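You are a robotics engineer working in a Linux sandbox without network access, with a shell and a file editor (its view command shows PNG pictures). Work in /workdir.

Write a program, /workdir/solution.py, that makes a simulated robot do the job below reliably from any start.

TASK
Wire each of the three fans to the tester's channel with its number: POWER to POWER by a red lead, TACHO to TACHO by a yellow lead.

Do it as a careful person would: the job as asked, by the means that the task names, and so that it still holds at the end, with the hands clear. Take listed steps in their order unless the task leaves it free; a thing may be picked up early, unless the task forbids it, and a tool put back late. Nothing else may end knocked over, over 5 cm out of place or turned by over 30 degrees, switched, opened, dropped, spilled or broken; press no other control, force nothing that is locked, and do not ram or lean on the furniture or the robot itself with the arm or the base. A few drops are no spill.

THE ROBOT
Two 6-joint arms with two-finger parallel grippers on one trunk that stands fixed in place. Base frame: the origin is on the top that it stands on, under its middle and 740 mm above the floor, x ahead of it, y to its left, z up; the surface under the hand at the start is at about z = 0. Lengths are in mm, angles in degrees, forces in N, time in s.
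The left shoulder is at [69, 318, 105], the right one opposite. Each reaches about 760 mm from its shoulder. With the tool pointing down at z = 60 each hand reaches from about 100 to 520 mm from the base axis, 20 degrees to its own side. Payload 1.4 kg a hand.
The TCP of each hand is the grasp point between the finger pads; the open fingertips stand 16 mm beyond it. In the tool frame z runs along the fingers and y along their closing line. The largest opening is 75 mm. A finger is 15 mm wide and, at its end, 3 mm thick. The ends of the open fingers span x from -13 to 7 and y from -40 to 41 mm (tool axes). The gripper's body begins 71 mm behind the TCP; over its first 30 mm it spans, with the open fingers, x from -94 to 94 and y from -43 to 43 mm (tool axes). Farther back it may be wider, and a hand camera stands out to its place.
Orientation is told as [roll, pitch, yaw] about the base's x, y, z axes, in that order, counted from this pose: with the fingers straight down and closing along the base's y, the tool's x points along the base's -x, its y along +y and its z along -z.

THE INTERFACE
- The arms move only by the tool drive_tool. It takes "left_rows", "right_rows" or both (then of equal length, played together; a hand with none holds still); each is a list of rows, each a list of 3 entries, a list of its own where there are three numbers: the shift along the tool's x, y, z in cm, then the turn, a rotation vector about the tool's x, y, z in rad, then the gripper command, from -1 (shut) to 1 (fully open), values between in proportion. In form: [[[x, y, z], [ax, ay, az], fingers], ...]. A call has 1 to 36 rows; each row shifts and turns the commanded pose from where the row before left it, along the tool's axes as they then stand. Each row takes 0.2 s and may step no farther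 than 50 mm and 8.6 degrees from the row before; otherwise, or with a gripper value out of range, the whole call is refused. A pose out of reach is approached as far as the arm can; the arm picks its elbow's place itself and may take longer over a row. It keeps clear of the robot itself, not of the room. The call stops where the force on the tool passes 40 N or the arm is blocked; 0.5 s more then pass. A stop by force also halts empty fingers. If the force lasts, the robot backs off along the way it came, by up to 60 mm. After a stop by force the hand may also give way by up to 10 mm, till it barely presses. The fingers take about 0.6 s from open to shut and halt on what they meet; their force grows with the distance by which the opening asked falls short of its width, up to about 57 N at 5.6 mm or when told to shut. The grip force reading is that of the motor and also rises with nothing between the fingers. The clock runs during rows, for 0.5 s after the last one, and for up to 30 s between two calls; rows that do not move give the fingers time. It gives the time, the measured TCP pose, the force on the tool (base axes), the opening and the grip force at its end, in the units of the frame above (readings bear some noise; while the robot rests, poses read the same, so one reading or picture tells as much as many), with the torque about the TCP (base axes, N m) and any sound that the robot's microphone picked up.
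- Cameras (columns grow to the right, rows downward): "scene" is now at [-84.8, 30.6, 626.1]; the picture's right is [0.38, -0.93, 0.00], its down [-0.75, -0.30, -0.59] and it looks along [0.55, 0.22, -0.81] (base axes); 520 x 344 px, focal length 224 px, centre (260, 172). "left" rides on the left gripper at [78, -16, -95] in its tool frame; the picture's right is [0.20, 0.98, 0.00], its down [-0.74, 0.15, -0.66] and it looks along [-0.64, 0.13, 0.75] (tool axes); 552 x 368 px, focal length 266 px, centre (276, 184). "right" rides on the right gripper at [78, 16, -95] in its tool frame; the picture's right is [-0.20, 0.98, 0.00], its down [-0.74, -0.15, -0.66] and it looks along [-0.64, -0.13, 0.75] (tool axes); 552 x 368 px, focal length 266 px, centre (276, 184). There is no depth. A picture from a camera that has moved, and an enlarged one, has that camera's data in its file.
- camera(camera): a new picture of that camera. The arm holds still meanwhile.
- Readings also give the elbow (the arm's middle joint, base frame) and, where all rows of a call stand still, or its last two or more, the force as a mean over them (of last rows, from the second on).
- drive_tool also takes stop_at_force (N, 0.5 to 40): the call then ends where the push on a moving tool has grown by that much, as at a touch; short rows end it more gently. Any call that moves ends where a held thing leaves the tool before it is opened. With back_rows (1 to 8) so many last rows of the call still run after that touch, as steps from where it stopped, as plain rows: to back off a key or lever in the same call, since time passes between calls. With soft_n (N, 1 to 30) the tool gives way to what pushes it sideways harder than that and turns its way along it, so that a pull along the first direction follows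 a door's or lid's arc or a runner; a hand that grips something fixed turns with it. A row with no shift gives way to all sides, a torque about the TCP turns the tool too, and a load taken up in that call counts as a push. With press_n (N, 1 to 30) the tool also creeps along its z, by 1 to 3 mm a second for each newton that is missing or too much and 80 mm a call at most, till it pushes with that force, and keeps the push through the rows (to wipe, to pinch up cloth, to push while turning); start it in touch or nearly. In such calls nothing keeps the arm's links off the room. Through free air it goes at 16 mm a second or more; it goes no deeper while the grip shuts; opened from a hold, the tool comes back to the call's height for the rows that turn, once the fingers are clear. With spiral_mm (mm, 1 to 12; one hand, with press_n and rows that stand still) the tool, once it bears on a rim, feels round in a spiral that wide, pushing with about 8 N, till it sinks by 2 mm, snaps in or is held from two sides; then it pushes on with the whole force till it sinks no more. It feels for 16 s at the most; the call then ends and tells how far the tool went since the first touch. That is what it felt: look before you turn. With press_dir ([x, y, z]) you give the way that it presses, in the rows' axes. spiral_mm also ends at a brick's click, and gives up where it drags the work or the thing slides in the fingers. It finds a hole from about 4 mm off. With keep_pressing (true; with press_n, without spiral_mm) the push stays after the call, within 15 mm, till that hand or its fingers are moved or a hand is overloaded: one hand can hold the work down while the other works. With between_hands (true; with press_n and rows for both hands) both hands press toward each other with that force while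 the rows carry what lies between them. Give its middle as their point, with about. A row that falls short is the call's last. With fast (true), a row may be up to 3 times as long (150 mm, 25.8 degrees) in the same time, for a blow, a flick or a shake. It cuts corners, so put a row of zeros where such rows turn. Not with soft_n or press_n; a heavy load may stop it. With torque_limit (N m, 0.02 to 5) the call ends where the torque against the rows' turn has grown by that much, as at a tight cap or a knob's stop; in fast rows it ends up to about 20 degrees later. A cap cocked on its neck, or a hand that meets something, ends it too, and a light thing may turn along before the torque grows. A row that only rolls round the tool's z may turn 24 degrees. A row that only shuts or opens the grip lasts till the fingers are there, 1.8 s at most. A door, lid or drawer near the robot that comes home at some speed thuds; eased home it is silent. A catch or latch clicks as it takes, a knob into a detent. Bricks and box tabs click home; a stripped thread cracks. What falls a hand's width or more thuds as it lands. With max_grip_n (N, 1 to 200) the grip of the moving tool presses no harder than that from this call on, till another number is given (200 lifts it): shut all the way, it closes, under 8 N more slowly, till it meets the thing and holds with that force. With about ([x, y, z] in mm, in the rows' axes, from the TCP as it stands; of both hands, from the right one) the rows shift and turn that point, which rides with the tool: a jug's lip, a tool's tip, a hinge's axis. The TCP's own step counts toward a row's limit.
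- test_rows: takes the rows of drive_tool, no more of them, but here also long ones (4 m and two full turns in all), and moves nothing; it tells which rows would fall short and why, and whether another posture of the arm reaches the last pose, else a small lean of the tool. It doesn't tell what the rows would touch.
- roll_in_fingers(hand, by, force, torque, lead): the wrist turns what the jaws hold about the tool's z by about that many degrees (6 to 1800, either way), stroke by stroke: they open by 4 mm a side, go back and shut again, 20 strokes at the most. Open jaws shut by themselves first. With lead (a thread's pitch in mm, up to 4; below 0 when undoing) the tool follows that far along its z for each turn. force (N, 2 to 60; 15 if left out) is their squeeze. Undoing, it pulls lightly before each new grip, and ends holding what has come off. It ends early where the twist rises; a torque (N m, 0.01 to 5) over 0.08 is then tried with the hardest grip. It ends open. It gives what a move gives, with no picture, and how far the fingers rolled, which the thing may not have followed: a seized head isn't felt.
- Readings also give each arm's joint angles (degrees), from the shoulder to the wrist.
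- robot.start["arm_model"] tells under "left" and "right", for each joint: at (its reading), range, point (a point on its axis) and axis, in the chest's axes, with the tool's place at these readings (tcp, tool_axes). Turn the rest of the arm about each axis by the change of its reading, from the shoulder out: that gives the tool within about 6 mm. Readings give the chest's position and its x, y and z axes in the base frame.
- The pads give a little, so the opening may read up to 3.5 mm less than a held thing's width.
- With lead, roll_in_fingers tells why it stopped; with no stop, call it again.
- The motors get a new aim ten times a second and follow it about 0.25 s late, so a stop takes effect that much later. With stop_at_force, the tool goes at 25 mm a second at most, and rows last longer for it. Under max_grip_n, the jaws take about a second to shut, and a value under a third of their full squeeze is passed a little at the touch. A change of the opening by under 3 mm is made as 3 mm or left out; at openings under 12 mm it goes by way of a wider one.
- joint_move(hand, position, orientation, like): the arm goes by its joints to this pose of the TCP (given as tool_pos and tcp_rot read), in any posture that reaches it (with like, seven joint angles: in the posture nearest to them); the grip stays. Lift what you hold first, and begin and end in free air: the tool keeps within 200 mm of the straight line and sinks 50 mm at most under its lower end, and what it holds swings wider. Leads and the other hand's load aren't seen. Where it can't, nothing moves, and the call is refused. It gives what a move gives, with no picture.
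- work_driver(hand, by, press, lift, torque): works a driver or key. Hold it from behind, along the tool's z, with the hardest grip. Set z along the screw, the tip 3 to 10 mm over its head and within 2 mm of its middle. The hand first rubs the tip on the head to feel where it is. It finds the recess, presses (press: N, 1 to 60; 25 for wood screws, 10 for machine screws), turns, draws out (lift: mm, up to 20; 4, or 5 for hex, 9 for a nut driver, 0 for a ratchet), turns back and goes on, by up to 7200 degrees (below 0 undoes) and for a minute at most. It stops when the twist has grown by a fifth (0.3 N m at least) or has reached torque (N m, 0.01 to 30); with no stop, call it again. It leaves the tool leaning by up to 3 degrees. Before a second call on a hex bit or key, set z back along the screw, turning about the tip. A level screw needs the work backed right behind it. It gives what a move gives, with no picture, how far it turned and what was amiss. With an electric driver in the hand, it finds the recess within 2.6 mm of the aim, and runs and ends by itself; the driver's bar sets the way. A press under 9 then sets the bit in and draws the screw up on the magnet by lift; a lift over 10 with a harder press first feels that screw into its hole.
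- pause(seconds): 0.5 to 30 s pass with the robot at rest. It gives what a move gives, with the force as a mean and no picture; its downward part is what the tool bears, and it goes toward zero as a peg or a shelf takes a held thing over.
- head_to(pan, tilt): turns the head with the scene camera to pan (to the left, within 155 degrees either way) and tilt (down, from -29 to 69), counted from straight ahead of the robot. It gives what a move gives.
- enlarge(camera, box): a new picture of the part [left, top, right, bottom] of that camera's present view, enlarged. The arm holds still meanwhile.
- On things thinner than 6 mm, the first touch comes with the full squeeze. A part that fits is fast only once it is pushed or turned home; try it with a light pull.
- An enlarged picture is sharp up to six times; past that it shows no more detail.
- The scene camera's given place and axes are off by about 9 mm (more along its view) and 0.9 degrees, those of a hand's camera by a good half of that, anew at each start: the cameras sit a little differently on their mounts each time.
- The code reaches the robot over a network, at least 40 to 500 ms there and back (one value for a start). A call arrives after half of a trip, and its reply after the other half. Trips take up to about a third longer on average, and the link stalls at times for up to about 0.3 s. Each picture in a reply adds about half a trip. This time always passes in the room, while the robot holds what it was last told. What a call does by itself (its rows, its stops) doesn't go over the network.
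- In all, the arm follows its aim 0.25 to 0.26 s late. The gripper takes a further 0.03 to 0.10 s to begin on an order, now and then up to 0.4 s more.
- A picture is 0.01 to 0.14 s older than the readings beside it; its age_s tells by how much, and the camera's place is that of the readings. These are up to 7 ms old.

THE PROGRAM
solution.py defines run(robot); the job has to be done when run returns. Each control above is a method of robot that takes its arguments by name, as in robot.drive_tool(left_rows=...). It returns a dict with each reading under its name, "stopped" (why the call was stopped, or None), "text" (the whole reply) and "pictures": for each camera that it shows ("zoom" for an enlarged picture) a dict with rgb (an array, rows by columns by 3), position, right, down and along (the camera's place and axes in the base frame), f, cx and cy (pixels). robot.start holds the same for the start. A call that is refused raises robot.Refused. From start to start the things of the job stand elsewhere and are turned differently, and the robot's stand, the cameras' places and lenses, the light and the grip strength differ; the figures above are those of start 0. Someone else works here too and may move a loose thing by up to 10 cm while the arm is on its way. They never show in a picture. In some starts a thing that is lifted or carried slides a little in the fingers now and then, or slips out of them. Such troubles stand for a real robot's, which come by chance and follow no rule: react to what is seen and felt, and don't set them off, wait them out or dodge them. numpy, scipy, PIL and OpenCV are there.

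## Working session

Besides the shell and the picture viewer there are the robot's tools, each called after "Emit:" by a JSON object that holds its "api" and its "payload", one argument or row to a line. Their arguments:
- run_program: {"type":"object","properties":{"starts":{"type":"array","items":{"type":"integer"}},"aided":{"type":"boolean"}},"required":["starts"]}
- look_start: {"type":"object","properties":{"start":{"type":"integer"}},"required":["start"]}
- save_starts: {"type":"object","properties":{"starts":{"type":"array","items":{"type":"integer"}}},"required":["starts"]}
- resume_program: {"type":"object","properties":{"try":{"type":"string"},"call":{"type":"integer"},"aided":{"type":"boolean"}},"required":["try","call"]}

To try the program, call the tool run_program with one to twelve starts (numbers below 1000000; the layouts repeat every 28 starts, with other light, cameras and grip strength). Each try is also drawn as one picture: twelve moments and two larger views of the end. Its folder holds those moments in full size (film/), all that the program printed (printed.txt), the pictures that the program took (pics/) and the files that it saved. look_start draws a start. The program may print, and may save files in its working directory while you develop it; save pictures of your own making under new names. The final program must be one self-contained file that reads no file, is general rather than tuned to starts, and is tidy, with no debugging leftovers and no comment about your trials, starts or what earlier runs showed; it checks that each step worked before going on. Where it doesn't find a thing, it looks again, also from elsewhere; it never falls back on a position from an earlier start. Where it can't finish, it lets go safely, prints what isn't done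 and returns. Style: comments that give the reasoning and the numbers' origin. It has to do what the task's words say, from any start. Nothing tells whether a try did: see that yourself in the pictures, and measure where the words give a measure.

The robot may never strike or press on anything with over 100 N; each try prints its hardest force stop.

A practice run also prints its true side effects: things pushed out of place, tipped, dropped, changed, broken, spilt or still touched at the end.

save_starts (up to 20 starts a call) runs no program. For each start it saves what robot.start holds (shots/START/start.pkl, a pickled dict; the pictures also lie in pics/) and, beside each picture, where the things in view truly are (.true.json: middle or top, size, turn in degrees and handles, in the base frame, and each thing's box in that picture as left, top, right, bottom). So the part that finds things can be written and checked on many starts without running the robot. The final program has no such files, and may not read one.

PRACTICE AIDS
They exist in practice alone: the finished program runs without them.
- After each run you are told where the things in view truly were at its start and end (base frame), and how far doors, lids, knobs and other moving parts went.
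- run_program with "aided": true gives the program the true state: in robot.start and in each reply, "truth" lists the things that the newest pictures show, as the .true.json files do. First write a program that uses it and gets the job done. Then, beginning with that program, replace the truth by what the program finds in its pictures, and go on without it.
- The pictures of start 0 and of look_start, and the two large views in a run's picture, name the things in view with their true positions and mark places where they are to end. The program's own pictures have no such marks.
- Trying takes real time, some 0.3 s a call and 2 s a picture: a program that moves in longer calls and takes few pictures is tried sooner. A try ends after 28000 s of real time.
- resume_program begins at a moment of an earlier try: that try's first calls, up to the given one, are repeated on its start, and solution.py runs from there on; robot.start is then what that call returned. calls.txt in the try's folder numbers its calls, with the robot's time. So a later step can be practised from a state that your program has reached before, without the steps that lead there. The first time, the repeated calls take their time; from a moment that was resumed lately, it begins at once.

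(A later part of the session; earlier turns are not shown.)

```bash
cd /workdir/dev; cat p0_head.py p2_arm.py
```

```text
"""Wires three fans to a run-in tester: POWER to POWER by a red lead, TACHO to TACHO by a yellow one.

Lead by lead, from the middle channel outward, so that no wired cord lies across a later jack:
  1. Find the lead with the hand's camera, and pick one plug up by the rear of its body.
  2. Lift the whole lead, so that its other end comes down on open mat.
  3. A plug picked off the mat lies across the fingers: swing it in line with them against the tester's wall.
  4. Push it into the fan's jack till it snaps. Then the same with the other end and the tester's jack.
At the end the plugs are inspected from the side, and one that stands proud is pulled and plugged anew.

The arms' readings are millimetres and degrees off, while a pin has to meet its hole within a millimetre or two.
So all fine moves are steered by the hand's camera: it gets its own place from the coloured discs round the jacks,
and the place of the held plug from that plug's outline.

Lengths are in mm, angles in degrees, forces in N. Planners compare their options by costs, whose weights only rank
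them: a few points for each millimetre of missing clearance, or degree of missing joint travel.
"""
import collections
import contextlib
import functools
import itertools
import re

import cv2
import numpy as np
from scipy.spatial.transform import Rotation

X, Y, Z = np.eye(3)


# ---------------------------------------------------------------------------------------------------------------------
# The equipment (dimensions measured in pictures of it)
# ---------------------------------------------------------------------------------------------------------------------

# The tester and the fans' stand are screwed down as one "station". Its frame, in which all is planned: the origin is on
# the mat under the middle of the tester's jacks, x points to the fans, y to the left. Both rows are numbered 1 to 3
# from the left, with POWER left of TACHO; each jack faces up, in a disc of its lead's colour.
PANEL_Z, PLATE_Z = 45.0, 5.0
DISC_RADIUS = 12.55
JACKS = {(row, channel, colour): np.array([x, (2 - channel) * pitch + offset, PANEL_Z])
         for row, x, pitch in (("tester", 0.0, 100.0), ("fan", 140.0, 135.0))
         for channel in (1, 2, 3)
         for colour, offset in (("red", 26.0), ("yellow", -26.0))}
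# Boxes, by two corners: the tester, the stand's plate, the row of fans, and the three blocks with the fans' jacks.
STATION_BOXES = np.array([[[-43, -155, 0], [27, 155, PANEL_Z]], [[97, -206, 0], [282, 206, PLATE_Z]],
                          [[222, -200, 0], [282, 200, 140]]]
                         + [[[103, y - 50, 0], [164, y + 50, PANEL_Z]] for y in (-135, 0, 135)], float)
# The back of the bench and its far right corner, where bins and other things stand: kept clear of, and not searched.
BENCH_BOXES = np.array([[[545, -900, 0], [700, 900, 300]], [[345, -700, 0], [545, -345, 80]]], float)

# A plug is a rounded square body with a pin in front and a black, tapered strain relief behind. Its frame has the
# origin where the pin leaves the body, and z along the pin.
BODY_LENGTH, BODY_WIDTH, BODY_ROUNDING = 28.0, 14.0, 3.1
MIDDLE = -Z * BODY_LENGTH / 2
RELIEF_LENGTH, RELIEF_RADII = 10.0, (4.4, 2.6)
CORD_RADIUS = 2.2
PIN = {"red": 10.0, "yellow": 14.0}

# In the tool frame. The fingers taper to a point, which lies a little to the camera's side of the tool's axis.
FINGERTIP = np.array([4.0, 0.0, 15.5])


def name_of(jack):
    row, channel, colour = jack
    return f"{'POWER' if colour == 'red' else 'TACHO'} of {'fan' if row == 'fan' else 'channel'} {channel}"


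# ---------------------------------------------------------------------------------------------------------------------
# Geometry
# ---------------------------------------------------------------------------------------------------------------------

def unit(v):
    v = np.asarray(v, float)
    return v / np.linalg.norm(v, axis=-1, keepdims=True)


def turn(vector):
    """The matrix of a rotation vector."""
    return cv2.Rodrigues(np.radians(np.asarray(vector, float)))[0]


def turn_of(matrix):
    return np.degrees(Rotation.from_matrix(matrix).as_rotvec())


def heading(v):
    return float(np.degrees(np.arctan2(v[1], v[0])))


def wrap(angle):
    return (angle + 180) % 360 - 180


class Pose:
    """A place p with axes R. Called with points of its own frame, it gives them in the outer one."""

    def __init__(self, p, R):
        self.p, self.R = np.array(p, float), R

    def __matmul__(self, other):
        return Pose(self.p + self.R @ other.p, self.R @ other.R)

    def __call__(self, points):
        return np.asarray(points, float) @ self.R.T + self.p

    def inverse(self):
        return Pose(-self.R.T @ self.p, self.R.T)

    def shifted(self, shift):
        return Pose(self.p + shift, self.R)

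    def nudged(self, d):
        """Shifted by d[:3] and turned by d[3:], both in the outer frame; offset_to gives such a d."""
        return Pose(self.p + d[:3], turn(d[3:]) @ self.R)

    def offset_to(self, other):
        return np.r_[other.p - self.p, turn_of(other.R @ self.R.T)]


# ---------------------------------------------------------------------------------------------------------------------
# The arms
# ---------------------------------------------------------------------------------------------------------------------

# Links and ranges are those of robot.start["arm_model"]. The six joints: swing, shoulder, elbow, and the wrist's pitch,
# yaw and roll. The swing is trimmed to what is needed, and the elbow's range ends short of the stretched arm, where the
# soft joints can't be steered finely.
ARM_BASE = {"left": np.array([60.0, 300.0, 105.0]), "right": np.array([60.0, -300.0, 105.0])}
SHOULDER, UPPER_ARM, FOREARM, FOREARM_BEND, WRIST = 20.0, 264.0, 252.2, 13.76, 74.0
WRIST_TO_TCP = np.array([44.0, 0.0, 166.3])
JOINT_RANGE = np.array([[-140, -88, 32, -88, -88, -118], [140, 118, 175, 88, 88, 118]])
LEAST_REACH = 50  # a wrist right over the swing's axis leaves the swing undefined, and behind it the arm would flip
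FOLDED = np.array([-35.0, 112.0, 84.0, 0.0, 0.0])  # all but the swing: the hand drawn in, well above the cords
DOWN = np.diag([-1.0, 1.0, -1.0])  # the tool's axes at zero roll, pitch and yaw
FULL_OPENING = 75.0
# Capsules, by two ends and a radius, measured in pictures: the trunk, the head's mast, the arms' bases and their feet.
ROBOT_BODY = np.array([[0, 0, 0, 0, 0, 60, 65], [0, 0, 150, -110, 0, 600, 25]]
                      + [[x, y, 0, x, y, 120, 55] for x, y, _ in ARM_BASE.values()]
                      + [[x, y - 72, 35, x, y + 72, 35, 52] for x, y, _ in ARM_BASE.values()])
UPPER_ARM_RADIUS = 52

# Clearances: from the fixed things, from the robot itself, the lesser of these (solid), and from the wired cords.
Room = collections.namedtuple("Room", "solid things robot cords")


class Trouble(Exception):
    """A step didn't work out."""


SETBACKS = (Trouble, ValueError, IndexError, cv2.error)  # a fit to a useless picture may end in one of the last three


def tool_axes(yaw, tilt=0.0):
    """Fingers down, then tilted toward the heading yaw; the camera is on the other side."""
    return turn(Z * yaw) @ turn(-Y * tilt) @ DOWN


def link_slopes(q):
    return np.radians([q[1], q[1] + q[2] - FOREARM_BEND, q[1] + q[2] + q[3]])


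def reach(q):
    """How far the wrist is ahead of the swing's axis."""
    return SHOULDER + np.sin(link_slopes(q)) @ [UPPER_ARM, FOREARM, WRIST]


def forward(side, q):
    """The tool's pose, and the places of the elbow and the two wrist joints."""
    swing, slopes = turn(Z * q[0]), link_slopes(q)
    links = np.array([np.sin(slopes), 0 * slopes, np.cos(slopes)]).T * [[UPPER_ARM], [FOREARM], [WRIST]]
    joints = ARM_BASE[side] + (SHOULDER * X + np.cumsum(links, 0)) @ swing.T
    axes = swing @ turn(Y * (q[1] + q[2] + q[3])) @ turn(X * q[4]) @ turn(Z * q[5])
    return Pose(joints[-1] + axes @ WRIST_TO_TCP, axes), joints


def inverse(side, pose):
    """The joint angles, elbow up, whatever their ranges."""
    wrist = pose(-WRIST_TO_TCP) - ARM_BASE[side]
    swing = heading(wrist)
    m = turn(-Z * swing) @ pose.R
    slope = (np.degrees(np.arctan2(m[0, 2], m[2, 2])) + 45) % 360 - 45
    r = np.hypot(*wrist[:2]) - SHOULDER - WRIST * np.sin(np.radians(slope))
    z = wrist[2] - WRIST * np.cos(np.radians(slope))
    cosine = np.clip((r * r + z * z - UPPER_ARM ** 2 - FOREARM ** 2) / (2 * UPPER_ARM * FOREARM), -1, 1)
    bend = np.arccos(cosine)
    lift = np.degrees(np.arctan2(r, z) - np.arctan2(FOREARM * np.sin(bend), UPPER_ARM + FOREARM * cosine))
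    elbow = np.degrees(bend) + FOREARM_BEND
    return np.array([swing, lift, elbow, slope - lift - elbow, np.degrees(np.arcsin(np.clip(-m[1, 2], -1, 1))),
                     np.degrees(np.arctan2(m[1, 0], m[1, 1]))])


def slack(q):
    """The least travel that any joint has left; a degree at the shoulder moves the wrist by up to 7 mm."""
    return float(min((q - JOINT_RANGE[0]).min(), (JOINT_RANGE[1] - q).min(), (reach(q) - LEAST_REACH) / 7))


def within_range(q, margin=1):
    """Shoulder and wrist make up for what the elbow lacks, so that the hand falls short but doesn't dive."""
    overstretch = max(JOINT_RANGE[0, 2] + margin - q[2], 0)
    q = q + overstretch * np.array([0, -0.5, 1, -0.5, 0, 0])
    return np.clip(q, JOINT_RANGE[0] + margin, JOINT_RANGE[1] - margin)


def eased(steps):
    """Shares of a way, gentle at both ends, with no stride longer than 1 / steps."""
    n = int(steps * np.pi / 2) + 1
    return (1 - np.cos(np.pi * np.arange(1, n + 1) / n)) / 2


def straight(start, goal, step):
    d = start.offset_to(goal)
    steps = max(np.linalg.norm(d[:3]) / step, np.linalg.norm(d[3:]) / min(7.0, step))  # a row may turn 8.6 degrees
    return [start.nudged(d * share) for share in eased(steps)]


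def apart(a, b):
    """A degree counts as the 3.5 mm by which it moves the wrist."""
    return np.linalg.norm(a.offset_to(b) * [1, 1, 1, 3.5, 3.5, 3.5])


def box_distance(points, boxes):
    d = np.abs(points[:, None] - boxes.mean(1)) - np.ptp(boxes, axis=1) / 2
    return (np.linalg.norm(np.maximum(d, 0), axis=-1) + np.minimum(d.max(-1), 0)).min(1)


def capsule_distance(points, capsules):
    offsets, spans = points[:, None] - capsules[:, :3], capsules[:, 3:6] - capsules[:, :3]
    shares = np.clip((offsets * spans).sum(-1) / (spans ** 2).sum(-1), 0, 1)
    return (np.linalg.norm(offsets - shares[..., None] * spans, axis=-1) - capsules[:, 6]).min(1)


class Arm:
    """One arm with its hand and camera.

    read (the reading) and aim (the sum of all rows sent) are tool poses in the robot's own terms. here and target are
    what these truly amount to in the station's frame, by the errors that the camera has revealed so far.
    """

    def __init__(self, rig, side):
        self.rig, self.side = rig, side
        self.aim = self.read
        self.adrift = False  # whether the robot's commanded pose may have parted from aim
        self.cornered = False  # whether the robot broke off the last move so as not to meet itself
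        self.opening = FULL_OPENING
        self.held = None  # the held plug's pose in the tool frame
        picture = rig.call("camera", camera=side)["pictures"][side]
        self.mount = self.read.inverse() @ picture_pose(picture)
        self.lens = View(picture, self.mount)
        self.errors = np.zeros(9)  # of the six joints' readings, and of the station's x, y and yaw
        self.sightings = []

    # ----- Where the arm is

    def reading(self, name):
        return self.rig.reply[f"{self.side}_{name}"]

    @property
    def read(self):
        angles = Rotation.from_euler("xyz", self.reading("tcp_rot"), degrees=True)
        return Pose(self.reading("tool_pos"), angles.as_matrix() @ DOWN)

    def station(self, errors=None):
        e = self.errors if errors is None else errors
        return self.rig.station.nudged(np.array([e[6], e[7], 0, 0, 0, e[8]]))

    def place(self, q, errors=None):
        e = self.errors if errors is None else errors
        return self.station(e).inverse() @ forward(self.side, q + e[:6])[0]

    def joints_for(self, goal):
        return inverse(self.side, self.station() @ goal) - self.errors[:6]

    @property
    def joints(self):
        return inverse(self.side, self.read)

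    @property
    def here(self):
        return self.place(self.joints)

    @property
    def target(self):
        return self.place(inverse(self.side, self.aim))

    @property
    def base(self):
        return self.station().inverse()(ARM_BASE[self.side])

    def look(self, point=None, span=None):
        """A picture; with a point, enlarged to about span mm across it."""
        here = self.here
        picture = self.rig.picture(self.side, self.lens, None if point is None else here.inverse()(point), span)
        return View(picture, here @ self.mount)

    def orient(self, search=30):
        """Take a picture, and learn from the discs in it where the hand is. Returns it, and whether that worked."""
        view = self.look()
        if not self.sightings:  # till then, arm and scene camera together may be off by half the discs' spacing
            search, station = 45, find_station(view)
            view.pose = station.inverse() @ view.pose if station else view.pose
        located = locate_camera(view, search, self.rig.seated) >= ENOUGH_RIM
        if located:
            self.learn(view.pose @ self.mount.inverse())
        view.pose = self.here @ self.mount
        return view, located

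    def learn(self, seen):
        """Fit the errors to the last sightings of the hand.

        They change with posture and load, so the newest sighting is met exactly; older ones, good for some 4 mm and a
        degree, tell how to share it among the joints. The priors are the stated errors of arm and scene camera.
        """
        self.sightings = self.sightings[-15:] + [(self.joints, seen)]
        noise = np.tile([4.0] * 3 + [1.0] * 3, (len(self.sightings), 1))
        noise[-1] /= 30

        def misfit(e):
            return (np.array([pose.offset_to(self.place(q, e)) for q, pose in self.sightings]) / noise).ravel()

        for _ in range(2):
            self.errors = improve(misfit, self.errors, np.array([2.0] * 6 + [12, 12, 1.5]), 1.0, 1e3)

    def calibrate(self):
        """Find the camera's place on the hand by the open fingertips; before a dark background, turn and look again.

        It is off by some 5 mm. Over twice that may be a wrong patch, so it has to show before another background too.
        """
        self.opening, earlier = FULL_OPENING, []
        for offset in (0, 25, -25, 50, -50):
            self.fold(offset)
            view = self.look(self.here(FINGERTIP), 150)
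            view.pose = self.mount
            error = mount_error(view, self.reading("width"))
            if error is None:
                continue
            if np.abs(error).max() < 10 or any(np.linalg.norm(error - other) < 1.5 for other in earlier):
                self.mount = self.lens.pose = self.mount.shifted(error)
                return
            earlier.append(error)
        raise Trouble("the hand's camera can't make out the fingertips")

    # ----- What it must keep clear of

    def spheres(self, opening=None):
        """The hand as spheres in the tool frame (centre, radius): fingers, body, wrist, camera, and the held plug."""
        w = (self.opening if opening is None else opening) / 2
        finger = [[5, w + 2, 14, 2], [-11, w + 2, 8, 2], [0, w + 5, -15, 7], [-22, w + 5, -15, 7],
                  [-3, w + 12, -42, 10], [-45, w + 12, -42, 10],
                  [-8, 29, -72, 18], [-44, 29, -72, 18], [-80, 29, -72, 18]]
        camera = self.mount.p + [7, 0, -9]
        rest = [[-44, 0, -120, 35], [-44, 0, -166, 40], [*camera, 18], [45, camera[1], -112, 8]]
        if self.held and opening is None:
            rest += [[*self.held([0, 0, z]), 7] for z in (-10, 7)]
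        return np.vstack([finger, np.array(finger) * [1, -1, 1, 1], rest])

    def parked(self, side, offset=0.0):
        """Drawn in, and turned outward square to the station, so that neither hand nor elbow is near it."""
        bearing = heading(self.rig.station([100, 0, 0]) - ARM_BASE[side])
        return np.r_[np.clip(bearing + 90 * np.sign(ARM_BASE[side][1]) + offset, -130, 130), FOLDED]

    def other_arm(self):
        """Capsules round the other arm, which is parked while this one works. Its elbow is the bulkiest part."""
        side = "left" if self.side == "right" else "right"
        pose, joints = forward(side, self.parked(side))
        chain = np.vstack([ARM_BASE[side], joints, pose.p])
        return np.c_[chain[:-1], chain[1:], [65, 110, 65, 65]]

    def room(self, q, opening=None):
        """The clearances in that posture; with an opening given, those of the bare hand."""
        pose, joints = forward(self.side, q + self.errors[:6])
        spheres = self.spheres(opening)
        points = np.vstack([pose(spheres[:, :3]), joints, (joints[0] + joints[1]) / 2])
        radii = np.r_[spheres[:, 3], 45, 45, 45, 35]
        upper_arm = np.r_[ARM_BASE[self.side] + turn(Z * q[0]) @ X * SHOULDER, joints[0], UPPER_ARM_RADIUS]
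        robot = np.r_[capsule_distance(points[:-4], np.vstack([ROBOT_BODY, upper_arm])) - radii[:-4],
                      capsule_distance(points, self.other_arm) - radii]
        points = self.station().inverse()(points)
        # The fingertips are steered by sight and have to work near walls and on the mat, so they need no margin.
        boxes = box_distance(points, self.rig.obstacles) - radii + 6 * (radii < 3)
        things = min(boxes.min(), (points[:, 2] - radii)[radii > 7].min())
        return Room(min(things, robot.min()), things, robot.min(), (box_distance(points, self.rig.cords) - radii).min())

    # ----- Moving

    def drive(self, poses, **options):
        """Send the poses (in the robot's terms) as rows. Returns whether the arm got through them."""
        for first in range(0, len(poses), 36):
            part = [self.aim] + poses[first:first + 36]
            fingers = 2 * self.opening / FULL_OPENING - 1
            rows = [[(step.p / 10).tolist(), np.radians(turn_of(step.R)).tolist(), fingers]
                    for step in (a.inverse() @ b for a, b in zip(part, part[1:]))]
            reply = self.rig.call("drive_tool", **{self.side + "_rows": rows}, **options)
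            # A stop resets the commanded pose to the measured one; a row that falls short ends the call near that row.
            short = re.search(r"out of reach.*?row (\d+)", reply["text"])
            reached = part[int(short[1]) - 1:int(short[1]) + 1] if short else part[-1:]
            self.aim = self.read if reply["stopped"] else min(reached, key=lambda pose: apart(pose, self.read))
            self.adrift |= bool(short or reply["stopped"] or "press_n" in options)
            if reply["stopped"] or apart(self.aim, part[-1]) > 25:
                self.cornered = "would meet" in reply["text"]
                return False
        return True

    def regain_aim(self):
        """Rows are relative, so an unknown offset would stay for good; a joint move is absolute and clears it."""
        angles = Rotation.from_matrix(self.aim.R @ DOWN.T).as_euler("xyz", degrees=True)
        with contextlib.suppress(Trouble):
            reply = self.rig.call("joint_move", hand=self.side, position=self.aim.p.tolist(),
                                  orientation=angles.tolist(), like=list(self.reading("joint angles")))
            self.adrift = bool(reply["stopped"])
        if self.adrift and self.rig.reply["stopped"]:
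            self.aim = self.read

    def go(self, *goals, step=20.0):
        """In straight lines, by step mm a row at most; two rows at rest let the arm catch up."""
        poses, start = [], self.aim
        for goal in goals:
            poses += straight(start, forward(self.side, within_range(self.joints_for(goal)))[0], step)
            start = poses[-1]
        if not self.drive(poses + poses[-1:] * 2):
            raise Trouble("the arm was stopped")

    def correct(self, goal, step=6.0):
        """Move the aim by what the hand still lacks, which makes up for sag and friction."""
        if np.linalg.norm(self.reading("wrist_force")) > 20:  # more than friction: going on would only add to it
            raise Trouble("the hand is held back by something")
        self.go(self.target.nudged(self.here.offset_to(goal)), step=step)

    def through(self, postures, speed=1.0):
        """In straight lines of the joints, which keeps them in range; 35 mm and 7 degrees are safely within a row."""
        poses, start = [], inverse(self.side, self.aim)
        for end in postures:
            coarse = [forward(self.side, start + (end - start) * s)[0] for s in np.linspace(0, 1, 11)]
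            steps = np.reshape([a.offset_to(b) for a, b in zip(coarse, coarse[1:])], (-1, 2, 3))
            shares = eased(10 * (np.linalg.norm(steps, axis=2) / [35.0, 7.0]).max() / speed)
            poses += [forward(self.side, start + (end - start) * share)[0] for share in shares]
            start = end
        if not self.drive(poses + poses[-1:] * 3):
            raise Trouble("the arm was stopped on its way")

    def detours(self, q):
        """Postures by way of which the arm may leave or reach q, with their costs. Lifting a plug drags its lead."""
        pose, lift_cost = forward(self.side, q)[0], 4 if self.held else 0.4
        found = [(0, q), (5000, np.r_[q[0], FOLDED])]
        for up, inward in ((30, 0), (70, 0), (120, 0), (180, 0), (250, 0), (20, 60), (90, 120), (180, 190)):
            aside = inverse(self.side, pose.shifted(turn(Z * q[0]) @ [-inward, 0, up]))
            if min(reach(q) - inward, reach(within_range(aside, 4))) > LEAST_REACH:
                found.append((up * lift_cost + inward * 15, within_range(aside, 4)))
        return [(cost, tuple(posture)) for cost, posture in found]

    def route(self, goal, leeway):
        """The postures of the best way that touches nothing solid; it keeps 20 mm off, and off the cords, if it can."""
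        start, end = tuple(inverse(self.side, self.aim)), tuple(within_range(self.joints_for(goal)))
        needed = min(3.0, self.room(start).solid - 2, self.room(end).solid - 2) - leeway

        @functools.lru_cache(None)
        def strain(a, b):
            degrees = np.abs(np.subtract(b, a) * [1, 1, 1, 0.5, 0.5, 0.3]).max()  # the wrist has shorter levers
            solid, _, _, cords = np.array([self.room(q) for q in np.linspace(a, b, int(degrees / 3) + 2)]).T
            nearness = np.maximum(20 - solid, 0) ** 2 / 4 + np.clip(10 - cords, 0, 30)
            return degrees * nearness.mean() if solid.min() >= needed else np.inf

        best = (np.inf, None)
        ways = [(a + b, [start, first, last, end]) for a, first in self.detours(start) for b, last in self.detours(end)]
        for cost, way in sorted(ways):
            for leg in (0, 2, 1):
                if cost < best[0]:
                    cost += strain(way[leg], way[leg + 1])
            best = min(best, (cost, way), key=lambda option: option[0])
        if best[1] is None:
            raise Trouble("no clear way for the arm")
        return [np.array(b) for a, b in zip(best[1], best[1][1:]) if a != b]

    def get_clear(self):
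        """The robot's idea of its own bulk isn't known exactly, so try the big joints in turn for a way out."""
        q = inverse(self.side, self.aim)
        ends = [within_range(q + degrees * joint) for joint in np.eye(6)[:3] for degrees in (-8, 8)]
        for end in sorted(ends, key=lambda end: -self.room(end).robot)[:4]:
            things = [self.room(posture).things for posture in np.linspace(q, end, 5)]
            if self.cornered and min(things) >= min(things[0], 10):
                self.cornered = False
                with contextlib.suppress(Trouble):
                    self.through([end], 0.5)
        self.cornered = False

    def travel(self, goal, speed=1.0):
        if self.cornered:
            self.get_clear()
        if self.adrift:
            self.regain_aim()
        try:
            way = self.route(goal, 0)
        except Trouble:  # hemmed in: use up the margins of the spheres and boxes, slowly
            way, speed = self.route(goal, 8), 0.25
        self.through(way, speed)

    def fold(self, offset=0.0):
        self.travel(self.place(np.r_[inverse(self.side, self.aim)[0], FOLDED]))
        self.through([self.parked(self.side, offset)])

    def grip(self, opening, force=None):
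        self.opening = opening
        self.drive([self.aim], **({"max_grip_n": force} if force else {}))

    def holds(self, thicker_than):
        return self.opening == 0 and thicker_than < self.reading("width") < 22  # a plug with a cord beside it at most


class Rig:
    """The robot, and what is known of the station."""

    def __init__(self, robot):
        self.robot, self.reply = robot, robot.start
        self.station = None  # in the base frame, as the scene camera saw it
        self.seated = {}  # jack: the hand's yaw with which its plug went in
        self.proud = {}  # jack: how far its plug was seen to stand out
        self.snaps = 0  # a plug snaps as it goes home,
        self.pops = 0  # and pops as it comes out; these are the ones that haven't been looked into
        self.arms = {side: Arm(self, side) for side in ARM_BASE}

    def call(self, control, **arguments):
        try:
            reply = getattr(self.robot, control)(**arguments)
        except self.robot.Refused as refusal:
            raise Trouble(f"{control} was refused: {refusal}") from None
        if "left_tool_pos" in reply:
            self.reply = reply
        heard = str(reply.get("heard", ""))
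        self.snaps += "snap" in heard
        self.pops += "pop" in heard
        return reply

    def picture(self, camera, lens, point, span):
        if point is None:
            return self.call("camera", camera=camera)["pictures"][camera]
        half = lens.size / 2 * np.clip(span * lens.scale(point) / lens.size[0], 1 / 6, 1)  # sharp up to six times
        middle = np.clip(lens.project(point), half, lens.size - half)
        box = np.r_[middle - half, middle + half].round().astype(int).tolist()
        return self.call("enlarge", camera=camera, box=box)["pictures"]["zoom"]

    @property
    def obstacles(self):
        """The fixed things, and the seated plugs with their reliefs and the stiff beginning of their cords."""
        plugs = [[JACKS[jack] - [9, 9, 0], JACKS[jack] + [9, 9, 45]] for jack in self.seated]
        return np.vstack([STATION_BOXES, BENCH_BOXES, np.reshape(plugs, (-1, 2, 3))])

    @property
    def cords(self):
        """The space that the wired cords may take: they arch up from their plugs, toward the fans and outward."""
        arches = [np.sort([place - [20, 25 * np.sign(place[1]), 0], place + [90, 90 * np.sign(place[1]), 120]], 0)
                  for place in map(JACKS.get, self.seated)]
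        return np.vstack([BENCH_BOXES, np.reshape(arches, (-1, 2, 3))])
```

```bash
cd /workdir/dev; cat p4_skills.py
```

```text
# ---------------------------------------------------------------------------------------------------------------------
# Picking up
# ---------------------------------------------------------------------------------------------------------------------

# The pads' very ends go on the rear third of the body. The plug then swings about that point when its front is pushed,
# and once it is in line with the fingers, these end 13 mm above the pin, clear of the panel.
GRIP_ON_PLUG = np.array([0.0, 0.0, -20.0])
GRIP_ON_TOOL = np.array([-3.0, 0.0, 9.0])
PICK_OPENING = 30.0  # 8 mm to spare on each side, yet narrow enough to pass between a lead's two plugs
FINGER_ENDS = np.array([[x, side * (PICK_OPENING / 2 + 1.5), z]
                        for x, z in ((4, 16), (-3, 13), (-11, 9)) for side in (-1, 1)])
PLUG_ALONE = 14.8  # a body reads 13 to 14 mm; more is a grip on its corners, or on a cord as well
UPRIGHT = 38  # the greatest pitch at which the wrist can still set a held plug upright over a jack


def body_distance(points):
    """From a plug's body, in its frame."""
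    half = np.array([BODY_WIDTH, BODY_WIDTH, BODY_LENGTH]) / 2
    return np.linalg.norm(np.maximum(np.abs(points - MIDDLE) - half, 0), axis=-1)


def nominal_hold(pitch):
    axes = turn(Y * pitch)
    return Pose(GRIP_ON_TOOL - axes @ GRIP_ON_PLUG, axes)


def hover(plug, axes, height):
    """Short of the grip, midway between straight up and back along the fingers."""
    return Pose(plug.pose(GRIP_ON_PLUG) - axes @ GRIP_ON_TOOL + height * unit(Z - axes[:, 2]), axes)


def grasp_pose(plug, axes, neighbours):
    """The pose for the grip, how far it was raised to stay off the ground, and the fingers' distance from other plugs.

    It goes up to 4 mm deeper where the ground allows, and off centre where a neighbour is in a finger's way.
    """
    pose = Pose(plug.pose(GRIP_ON_PLUG) - axes @ GRIP_ON_TOOL, axes)
    near = [plug] + [other for other in neighbours if np.linalg.norm(other.p - plug.p) < 50]

    def room(shift):
        ends = pose(FINGER_ENDS + shift * Y)
        return min(6, *(body_distance(other.pose.inverse()(ends)).min() for other in near)) - abs(shift) / 20

    shift = max((0, 3, -3, 6, -6, 8.5, -8.5), key=room)
    sunk = max(support(end) - end[2] for end in pose(FINGER_ENDS + shift * Y))
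    return pose.shifted(axes[:, 1] * shift + Z * max(sunk, -4)), sunk, room(shift)


def plan_grasp(arm, plug, neighbours, keep=None):
    """The cost and the tool's axes of the best grip; of similar ones, that nearest to the axes keep.

    Best is a grip that can go straight to a jack. Next, one with the pin to the camera's side, which can be stood up at
    the wall. Any other only serves to lay the plug down better. The pads should meet the body's faces squarely.
    """
    options = []
    for pitch in (25, 35, 48, 62, 70, 80, 90, 100, 115, -35, -48, -62, -70, -80, -90, -100, -110, -120, -130):
        for roll, skew in itertools.product(range(0, 360, 10), (0, 12, -12, 24, -24)):
            axes = plug.pose.R @ turn(Z * roll) @ turn(X * skew) @ turn(-Y * pitch)
            lean = abs((roll + 45) % 90 - 45)
            work = 0 if 0 < pitch < UPRIGHT else 15 if 0 < pitch <= 100 else 75
            cost = work + skew ** 2 / 20 + lean ** 2 / 12 + max(abs(pitch) - 62, 0) ** 2 / 50
            # Within 45 degrees of the vertical; within 31 to the side where the gripper's body would meet the mat.
            if axes[2, 2] < -0.7 and axes[2, 0] < 0.52:
                options.append((cost + (0 if keep is None else np.linalg.norm(axes - keep) * 10), axes))
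    best = (np.inf, None)
    for cost, axes in sorted(options, key=lambda option: option[0]):
        if cost > best[0]:
            break
        pose, sunk, beside = grasp_pose(plug, axes, neighbours)
        q = arm.joints_for(pose)
        travel = min(slack(q), slack(arm.joints_for(hover(plug, axes, 30))))
        if travel < 3 or sunk > 7:
            continue
        room = arm.room(q, PICK_OPENING)
        if room.solid > 0:
            cost += 3 * max(10 - travel, 0) + 5 * max(8 - room.solid, 0) + 5 * max(2 - beside, 0)
            cost += max(-room.cords, 0) / 1.5 + 4 * max(50 - q[2], 0)  # the last for an arm that is nearly stretched
            best = min(best, (cost, axes), key=lambda option: option[0])
    return best


def relocate(arm, plug, neighbours):
    """The plug and its neighbours as they are seen now, from close by; someone may have moved them meanwhile."""
    view = arm.look(plug.p, 130)
    blank_jacks(view, arm.rig.seated)
    hide_fingers(view, arm.here, arm.opening, 1.5)
    spots = [Plug(colour, pose, score) for colour in PIN for score, pose in spot_plugs(view, colour, plug.p[2])]
    off = {spot: np.linalg.norm(spot.p - plug.p) + 15 * np.linalg.norm(spot.axis - plug.axis) for spot in spots}
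    near = sorted((spot for spot in spots if spot.colour == plug.colour and off[spot] < 40), key=off.get)
    for spot in near[:1] + [plug]:
        found = Plug(plug.colour, *fit_any_way(view, plug.colour, spot.pose))
        detail("relocate", found)
        if found.quality > 0.55:
            seen = [Plug(other.colour, other.pose.shifted(found.p - spot.p), other.quality) for other in spots
                    if other.quality > 1.1 and np.linalg.norm(other.p - spot.p) > 11]
            known = [Plug(other.colour, other.pose.shifted(found.p - plug.p), other.quality) for other in neighbours]
            return found, seen + [old for old in known if all(np.linalg.norm(old.p - new.p) > 11 for new in seen)]
    raise Trouble(f"the {plug.colour} plug isn't where it was seen")


def measure_hold(arm, colour, pitch_sigma):
    """Check that the plug is still in the fingers, and see how it sits now. Returns whether it could be made out."""
    if not arm.holds(9):
        raise Trouble(f"the {colour} plug has left the fingers")
    view = arm.look(arm.here(arm.held(MIDDLE)), 75)
    view.pose = arm.mount
    hide_fingers(view, Pose(0 * Z, np.eye(3)), 13, 0.9)
    hide_other_colour(view, colour, view.scale(FINGERTIP))
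    hold, quality = held_plug(view, colour, arm.held, pitch_sigma)
    if pitch_sigma > 5 or quality < 0.75:  # it may have swung about the pads by more than a fit can follow
        pivot = arm.held(GRIP_ON_PLUG)
        for by in (15, -12, 35, 60, 85):
            axes = turn(Y * by) @ arm.held.R
            fit = held_plug(view, colour, Pose(pivot - axes @ GRIP_ON_PLUG, axes), max(pitch_sigma, 8))
            hold, quality = max((hold, quality), fit, key=lambda fit: fit[1])
    detail("hold", hold.p.round(1), round(pitch_of(hold)), round(quality, 2))
    if quality > 0.72:
        arm.held = hold
    return quality > 0.72


def find_hold(arm, colour):
    """Measure a hold that may have changed a lot; where a cord is in the way, look again from higher up."""
    for _ in range(3):
        if measure_hold(arm, colour, 15):
            return
        arm.go(arm.target.shifted([-15, 0, 20]), step=12)
    raise Trouble(f"lost sight of the {colour} plug in the fingers")


def pick(arm, plug, neighbours):
    """Close in on the plug, looking afresh at each stop, and lift it by 45 mm."""
    arm.opening, axes = PICK_OPENING + 10, None  # wider while looking, so that the fingers don't cover the plug
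    for _ in range(3):
        last, axes = axes, plan_grasp(arm, plug, neighbours, axes)[1]
        if axes is None:
            raise Trouble(f"no way to grip the {plug.colour} plug")
        if last is not None and np.linalg.norm(turn_of(axes @ last.T)) < 25:
            break
        arm.travel(hover(plug, axes, 45))
        plug, neighbours = relocate(arm, plug, neighbours)
    note("grasp", plug, "yaw", round(heading(-axes[:, 0])), "tilt/lean", np.degrees(np.arcsin(axes[2, :2] * [-1, 1])).round())
    close = hover(plug, axes, 22)
    if arm.room(arm.joints_for(close)).things < 8:  # beside a wall: narrow at once, and straight from above
        arm.opening, close = PICK_OPENING, grasp_pose(plug, axes, neighbours)[0].shifted(22 * Z)
    arm.correct(close, step=8)
    arm.opening = PICK_OPENING
    direction = heading(plug.axis)
    plug, neighbours = relocate(arm, plug, neighbours)
    axes = turn(Z * np.clip(wrap(heading(plug.axis) - direction), -10, 10)) @ axes
    goal = grasp_pose(plug, axes, neighbours)[0]
    for height in (20, 17, -3):  # twice just above the body, to get in line; then down till the fingertips touch
        arm.correct(goal.shifted(height * Z), step=8)
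    detail("descended", arm.here.offset_to(goal).round(1))
    arm.grip(0, force=20)
    arm.go(arm.target.shifted(15 * Z), step=8)
    if not 11 < arm.reading("width") < PLUG_ALONE:
        arm.grip(PICK_OPENING)
        raise Trouble(f"missed the {plug.colour} plug")
    arm.held = nominal_hold(pitch_of(Pose(0 * Z, axes.T @ plug.pose.R)))
    arm.go(arm.target.shifted(30 * Z), step=12)
    measure_hold(arm, plug.colour, 2)


# ---------------------------------------------------------------------------------------------------------------------
# Keeping the leads in order. A side is 1 for the left of the station and -1 for its right.
# ---------------------------------------------------------------------------------------------------------------------

# A cord is about 380 mm long. With one end in a jack it arches up first, which leaves this much to reach over the mat.
TETHER = 240
FOOTPRINT = patch(range(-36, 16, 3), range(-15, 16, 3))  # of a plug with a finger on each side


def unfitness(arm, place, direction, neighbours):
    """How bad a place on the mat is for a plug that is to be picked up again: for the arm, and for the other leads."""
    postures = {tilt: arm.joints_for(Pose(place + 3 * Z, tool_axes(direction + 180, tilt))) for tilt in (-15, 5)}
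    leads = [other.p - np.outer([-10, 20, 50, 80, 110, 140], other.axis) for other in neighbours]
    crowding = sum(max(60 - np.linalg.norm(lead - place, axis=1).min(), 0) for lead in leads)
    return crowding + min(tilt + 15 + 4 * max(20 - slack(q), 0) + 2 * max(25 - arm.room(q, PICK_OPENING).solid, 0)
                          for tilt, q in postures.items())


def aloft(arm, point, height):
    """The pose in which the lead hangs down over that point. That high, the wrist only reaches with the hand tilted."""
    bearing, distance = heading(point - arm.base), np.linalg.norm((point - arm.base)[:2])
    # The cord arches out by some 50 mm before it hangs. The wrist is up to 150 mm behind, and has to keep its reach.
    place = np.r_[arm.base[:2], height] + turn(Z * bearing) @ X * max(distance - 50, 160 + LEAST_REACH)
    poses = [Pose(place, tool_axes(bearing, tilt)) for tilt in (45, 55, 65, 75)]
    return max(poses, key=lambda pose: min(slack(arm.joints_for(pose)), 10))


def draw_out(arm, picker, lead, neighbours):
    """Lift the whole lead off the bench, and let its other end down where the picker will get at it easily.

    Dragged along the mat, a lead would sweep the others with it. Lowered beyond the reach of its tether, its free end
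    is afterwards drawn toward the jack by a few centimetres, which lays it flat with its pin pointing outward.
    """
    jack, side = lead.jacks[0], lead.side

    def beyond(direction, distance):
        return (JACKS[jack] + turn(Z * direction) @ X * distance) * [1, 1, 0] + Z * BODY_WIDTH / 2

    def cost(direction):
        q = arm.joints_for(aloft(arm, beyond(direction, 300), 230))
        tried = sum(abs(direction - before) < 12 for before in lead.drawn)  # what has led nowhere isn't repeated
        return (unfitness(picker, beyond(direction, 250), direction, neighbours) + abs(abs(direction) - 120) / 3
                + 4 * max(40 - arm.room(q).solid, 0) + 60 * tried)

    direction = min(side * np.arange(85, 141, 5), key=cost)
    if arm.held:
        lead.drawn.append(direction)
    x, y, _ = arm.here.p
    note("draw out to", beyond(direction, 250).round(), direction, round(cost(direction)))
    arm.travel(aloft(arm, np.array([min(x, 240), side * max(side * y, 280), 0]), 370), 0.6)
    arm.travel(aloft(arm, beyond(direction, 310), 370), 0.6)
    arm.travel(aloft(arm, beyond(direction, 290), 220), 0.4)


def cord_pose(point, axes):
    """With the pads' ends round that point of a cord, and the lowest corner of the fingers on the mat."""
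    pose = Pose(point - axes @ [1, 0, 14], axes)
    return pose.shifted(-Z * pose(FINGER_ENDS * [1, 0.2, 1])[:, 2].min())


def plan_tow(arm, ends):
    """A lead whose plugs are hard to get at is fetched by its cord. Returns the cost, the point and the tool's axes."""
    options = []
    attitudes = list(itertools.product(range(-45, 46, 15), range(-20, 41, 10), range(-20, 21, 10), (0, 180)))
    for plug, behind in itertools.product(ends, (35, 60, 85, 110)):  # that far, the stiff cord still runs straight
        point = plug.pose(-Z * (BODY_LENGTH + RELIEF_LENGTH + behind)) * [1, 1, 0] + CORD_RADIUS * Z
        for skew, tilt, lean, sense in attitudes:
            axes = turn(Z * (heading(plug.axis) + sense + skew)) @ turn(X * lean) @ tool_axes(0, tilt)
            options.append((behind / 10 + skew ** 2 / 100 + lean ** 2 / 20 + (tilt + 20) ** 2 / 200, point, axes))
    best = (np.inf, None, None)
    for cost, point, axes in sorted(options, key=lambda option: option[0]):
        if cost > best[0]:
            break
        q = arm.joints_for(cord_pose(point, axes))
        travel = min(slack(q), slack(arm.joints_for(cord_pose(point, axes).shifted(30 * Z))))
        if travel > 3 and support(point) == 0:
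            room = arm.room(q, PICK_OPENING)
            if room.solid > 3:
                cost += 3 * max(15 - travel, 0) + 3 * max(18 - room.solid, 0) + max(-room.cords, 0) / 1.5
                best = min(best, (cost, point, axes), key=lambda option: option[0])
    return best


def take_cord(arm, colour, point, axes):
    """Close in on the nearest middle of a cord, looking afresh at each stop, and lift it."""
    arm.opening = PICK_OPENING + 10
    arm.travel(cord_pose(point, axes).shifted(35 * Z))
    for height in (15, 12, -7):  # below zero, so that the soft arm surely has its fingertips on the mat
        view = arm.look(point, 130)
        depth = cv2.distanceTransform(view.mask[colour].astype(np.uint8), cv2.DIST_L2, 3) / view.scale(point)
        ridge = (depth > 0.6 * CORD_RADIUS) & (cv2.dilate(depth, np.ones((31, 31))) < 4)  # no plug's body nearby
        middles = view.on_plane(np.argwhere(ridge)[:, ::-1], CORD_RADIUS)
        off = np.linalg.norm(middles - point, axis=1)
        if off.min(initial=np.inf) > 30:
            raise Trouble(f"the {colour} cord isn't where it was expected")
        point = middles[np.linalg.norm(middles - middles[off.argmin()], axis=1) < 4].mean(0)
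        arm.opening = PICK_OPENING
        arm.correct(cord_pose(point, axes).shifted(height * Z), step=8)
    arm.correct(cord_pose(point, axes).shifted(-5 * Z), step=8)
    arm.grip(0, force=30)
    arm.go(arm.target.shifted(45 * Z), step=12)
    note("cord", point.round(), "yaw", round(heading(-axes[:, 0])), "tilt/lean", np.degrees(np.arcsin(axes[2, :2] * [-1, 1])).round(), arm.reading("width"))
    if not 1 < arm.reading("width") < 12:
        raise Trouble(f"missed the {colour} cord")


def put_down(arm, side):
    """Let go of a cord, low over the open mat beside the tester."""
    place = np.array([30, side * 225, 45])
    arm.travel(Pose(place, tool_axes(heading(place - arm.base))), 0.5)
    arm.grip(PICK_OPENING)
    arm.go(arm.target.shifted(60 * Z))


def lay_down(arm, colour, side, anchor, neighbours):
    """Put the held plug on the open mat, turned for a good grip. anchor is the jack of its other end, if it has one."""
    pitch = pitch_of(arm.held)
    tilt = np.clip(pitch - 90 * np.sign(pitch), -28, 35)  # the plug as level as the hand's body allows
    corners = np.vstack([arm.held(BODY_SHAPE), arm.held([Z * PIN[colour]]), [FINGERTIP]])
    lowest = (corners @ tool_axes(0, tilt).T)[:, 2].min()
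    options = []
    for place in plane_grid((-40, 215), (141, 306), BODY_WIDTH / 2, 30).reshape(-1, 3) * [1, side, 1]:
        stretch = 0 if anchor is None else max(np.linalg.norm((place - anchor)[:2]) - TETHER + 20, 0)
        outward = side * 120 if anchor is None else heading(place - anchor)
        for direction in range(0, 360, 15):
            axes = tool_axes(direction + 180 * (pitch > 0), tilt)
            pose = Pose(np.r_[(place - axes @ arm.held(MIDDLE))[:2], 2 - lowest], axes)
            q = arm.joints_for(pose)
            if slack(q) > 2 and arm.room(q, PICK_OPENING).solid > 10:
                bend = abs(wrap(direction - outward))  # an anchored cord that is bent far springs its plug back
                cost = (3 * stretch + bend / 5 + (anchor is not None) * max(bend - 60, 0) + 4 * max(8 - slack(q), 0)
                        + abs(abs(place[1]) - 275) / 5 + abs(place[0] - 20) / 10
                        + unfitness(arm, place, direction, neighbours))
                options.append([cost, pose, lying(place, direction)])
    if not options:
        raise Trouble("no place to lay the plug")
    for _ in range(3):  # look before letting go: on a cord, the plug would lie askew and be gripped together with it
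        chosen = min(options, key=lambda option: option[0])
        _, pose, laid = chosen
        note("lay", Plug(colour, laid, 0), "pitch", round(pitch), "cost", round(chosen[0]))
        arm.travel(pose.shifted(45 * Z), 0.6)
        view = arm.look()
        hide_fingers(view, arm.here, BODY_WIDTH, 3)
        held = (arm.here @ arm.held)(np.vstack([BODY_SHAPE, RELIEF_SHAPE]))
        view.hidden |= silhouette(view, held, 3 * view.scale(arm.here.p))
        clutter = (view.mask["red"] | view.mask["yellow"]) & ~view.hidden
        for option in options:
            option[0] += 300 * sample(clutter, view.project(option[2](FOOTPRINT))).mean()
        if chosen[0] < min(option[0] for option in options) + 15:
            break
    arm.correct(pose, step=8)
    arm.grip(PICK_OPENING)
    arm.held = None
    arm.go(arm.target.shifted(50 * Z), step=12)
    return Plug(colour, laid, 0.0)


# ---------------------------------------------------------------------------------------------------------------------
# Standing a plug up, and plugging it in
# ---------------------------------------------------------------------------------------------------------------------

WALL_X = STATION_BOXES[0, 1, 0]  # the tester's wall that faces the fans
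BESIDE_PLUG = 26.0  # an opening that frees a seated plug and leaves its neighbour, 48 mm away, untouched
PUSH = 25  # toward the firm end of the 6 to 30 N that a push fit takes, and well short of the arm's stop at 40


def at(point, place, tilt):
    """The hand's pose, facing the fans, that brings this point of the tool to that place."""
    return Pose(place - tool_axes(0, tilt) @ point, tool_axes(0, tilt))


def wall_site(arm, side):
    """The outermost place at the wall where the hand fits between the seated plugs."""
    def room(site):
        return min(arm.room(arm.joints_for(at(FINGERTIP, site + [12, 0, 45], 30)), BODY_WIDTH).solid, 3)

    return max((np.array([WALL_X, side * y, 0]) for y in (140, 100, 50, 0)), key=room)


def stand_up(arm, colour, side):
    """Swing the held plug in line with the fingers.

    Its pin is set against the wall at half height. With the grip eased, the fingertips move up to the wall's top edge,
    and the hand tilts back till the wall lies along the plug. The tester is screwed down, and a light push is enough.
    """
    pitch, tip, site = pitch_of(arm.held), arm.held(Z * PIN[colour]), wall_site(arm, side)
    first, last = np.clip(pitch - 35, 15, 38), np.clip(-4 - 0.4 * (pitch - 62), -10, -4)  # the hand's tilts
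    while slack(arm.joints_for(at(FINGERTIP, site + [-25, 0, 40], last))) < 3 and last < 10:
        last += 2
    start = at(tip, site + [5, 0, 22], first)
    # Come in along the lane, so that the cord trails behind; but from above where wired cords may cross the lane.
    if abs(site[1]) > 120 and abs(arm.here.p[1]) > 155 and arm.here.p[2] < 150:
        arm.travel(start.shifted([5, side * 90, 35]), 0.6)
    arm.travel(start.shifted([5, 0, 35]), 0.6)
    arm.orient()
    if arm.here(tip)[0] < WALL_X + 6:
        arm.correct(start.shifted([5, 0, 35]), step=8)
    arm.correct(start, step=8)
    arm.grip(0, force=2)
    if pitch - first > 42:  # a pin that is nearly level would rise over the wall before it touched
        arm.correct(start.shifted([-11, 0, 3]), step=4)
    for tilt, gap in ((first - 4, 9), ((first + last) / 2, 4), (last, 0)):
        goal = at(FINGERTIP, site + [gap, 0, 41], tilt)
        for _ in range(5):
            arm.correct(goal.shifted(-3 * X), step=4)
            short, lag = arm.here.offset_to(goal), arm.target.offset_to(arm.here)
            # The soft arm pushes by how far it lags its aim; 42 mm keeps that under some 20 N.
            if (short[0] > -2 - gap / 3 and abs(short[2]) < 4 + gap) or lag[0] > 42:
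                break
    arm.grip(0, force=60)
    arm.go(arm.here.shifted(8 * X), Pose(arm.here.p + [22, 0, 45], tool_axes(0, 20)), step=8)
    arm.held = Pose([-1, 0, 29], turn(Y * 25))  # what this should leave, as a first guess for the fit
    find_hold(arm, colour)
    note("push y", site[1], "p0", round(pitch), "tilt", round(last), short[[0, 2, 4]].round(0), lag[[0, 2, 4]].round(0), "->", arm.held.p.round(0), round(pitch_of(arm.held)))


def insertion_pose(arm, jack, yaw, gap):
    """With the held plug upright, and its pin's tip that far above the jack."""
    return Pose(JACKS[jack] + Z * (PIN[jack[2]] + gap), tool_axes(yaw)) @ arm.held.inverse()


def plan_insertion(arm, jack):
    """The hand's best yaw (the pins are round), or None if the plug can't be pushed home as it is held.

    At a fan's jack the camera is over the lane, where the cords wired before arch up to its height. Turned outward by
    30 degrees it passes some 50 mm beside them, and can't get hooked under one.
    """
    best, liked = (-np.inf, None), -30 * np.sign(JACKS[jack][1]) * (jack[0] == "fan")
    for yaw in range(-90, 91, 10):
        home, above = (arm.joints_for(insertion_pose(arm, jack, yaw, gap)) for gap in (-PIN[jack[2]], 20))
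        travel, room = min(slack(home), slack(above)), arm.room(home, BODY_WIDTH)
        if travel > 2 and room.solid > -0.5:
            best = max(best, (min(travel, 12) + min(room.solid, 14) - abs(yaw - liked) / 12, yaw))
    stands_out = arm.held.inverse()(FINGERTIP)[2] < 0  # or the fingertips would meet the panel first
    upright = 0 < pitch_of(arm.held) < UPRIGHT + 4
    return best[1] if stands_out and upright and arm.reading("width") < PLUG_ALONE else None


def press(arm, poses, **options):
    """Push along the held plug through these poses. Returns whether it snapped in."""
    snaps, along = arm.rig.snaps, arm.held.R[:, 2].tolist()
    if arm.drive(poses, press_n=PUSH, press_dir=along, **options):
        # The arm is still sprung. A stop by force relaxes it, and sets the commanded pose to the measured one.
        arm.drive([arm.aim.shifted(arm.aim.R @ along * depth) for depth in range(1, 7)], stop_at_force=0.5)
    arm.aim = arm.read
    arm.orient(12)
    return arm.rig.snaps > snaps


def rock(arm, colour):
    """Push on while leaning the plug round its pin's tip by a few degrees, which frees one that is canted."""
    tip = Pose(arm.held(Z * PIN[colour]), arm.held.R)
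    circle = [[3 * np.sin(a), 3 * np.cos(a)] for a in np.linspace(0, 2 * np.pi, 19)]
    leans = [[0, a] for a in (0, 0, 0, 1, 2, 3, 4, 4)] + circle + [[0, 2]] * 2
    note("rocking")
    return press(arm, [arm.aim @ tip @ Pose(0 * Z, turn([*lean, 0])) @ tip.inverse() for lean in leans])


def insert(arm, jack, yaw, sidestep):
    """One go at pushing the held plug home. Returns whether it has snapped in.

    With a sidestep, the pin comes in low from that side, to sweep away a cord that may be lying across the jack.
    """
    colour = jack[2]

    def pin():
        return (arm.here @ arm.held)(Z * PIN[colour]) - JACKS[jack]

    def above(gap, aside=0):
        return insertion_pose(arm, jack, yaw, gap).shifted(aside * Y)

    arm.grip(0, force=60)
    arm.travel(above(30, sidestep), 0.6)
    arm.orient()
    arm.correct(above(16, sidestep))
    measure_hold(arm, colour, 3)
    if sidestep:
        for gap, aside in ((3, sidestep), (1.5, sidestep), (1.5, -sidestep / 2)):
            arm.orient(12)
            arm.correct(above(gap, aside))
    # Look and correct till the pin is over the hole, as closely as the joints' friction allows; then set it in.
    for gap in (2.5 if sidestep else 5, 2.5, 2.5, 2.5, 2.5, 2.5):
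        arm.orient(12)
        lean = np.degrees(np.linalg.norm((arm.here @ arm.held).R[:2, 2]))
        if np.linalg.norm(pin()[:2]) < 0.8 and lean < 1.5 and pin()[2] < 4.5:
            break
        arm.correct(above(gap))
    for _ in range(3):
        arm.correct(above(-2.5))
        arm.orient(12)
        detail("set in", pin().round(1))
        if pin()[2] < 0.5 and np.linalg.norm(pin()[:2]) < 1.2:
            break
    note("insert", jack, "yaw", yaw, "tip", pin().round(1), round(lean, 1), 0, "->", end="")
    home = press(arm, [arm.aim] * 10, spiral_mm=4)
    note(pin().round(1), home, start="")
    in_hole = np.linalg.norm(pin()[:2]) < 2 - min(pin()[2], 0) / 2
    if home or (in_hole and rock(arm, colour)):
        release(arm, jack, yaw)
        if not home:  # it went in hard, so something may be caught under it
            verify(arm, [jack])
        return True
    arm.go(arm.here.shifted(35 * Z), step=5)
    return False


def way_out(arm, pose):
    """Two stops on the way up from a seated plug: backward, out from under its cord, as far as the robot allows."""
    back = unit(pose.R[:, 0] * [1, 1, 0])
    ways = [(pose.shifted(12 * share * back + 25 * Z), pose.shifted(45 * share * back + 70 * Z))
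            for share in (1, 0.5, 0)]
    return max(ways, key=lambda way: min(12, *(arm.room(arm.joints_for(stop)).robot for stop in way)))


def release(arm, jack, yaw):
    arm.held = None
    arm.rig.seated[jack] = yaw
    arm.grip(BESIDE_PLUG)
    arm.go(*way_out(arm, arm.target), step=12)


def unplug(arm, jack):
    """Take a plug out of its jack by its body, with the grip with which it went in."""
    rig, hold = arm.rig, nominal_hold(20)
    goal = Pose(JACKS[jack] + Z * (rig.proud.get(jack, 0) + 1), tool_axes(rig.seated[jack])) @ hold.inverse()
    arm.opening = BESIDE_PLUG
    near, far = way_out(arm, goal)
    arm.travel(far)
    for pose in (near, goal, goal):
        arm.orient()
        arm.correct(pose, step=8)
    arm.grip(0, force=60)
    if not arm.holds(11):
        arm.grip(BESIDE_PLUG)
        arm.go(near, far, step=12)
        raise Trouble(f"missed the plug in {name_of(jack)}")
    del rig.seated[jack]
    rig.proud.pop(jack, None)
    arm.held, pops = hold, rig.pops
    arm.go(arm.target.shifted(45 * Z), step=4)
    rig.pops = max(pops, rig.pops - 1)  # this one was meant
    note("unplugged", jack, arm.reading("width"))
```

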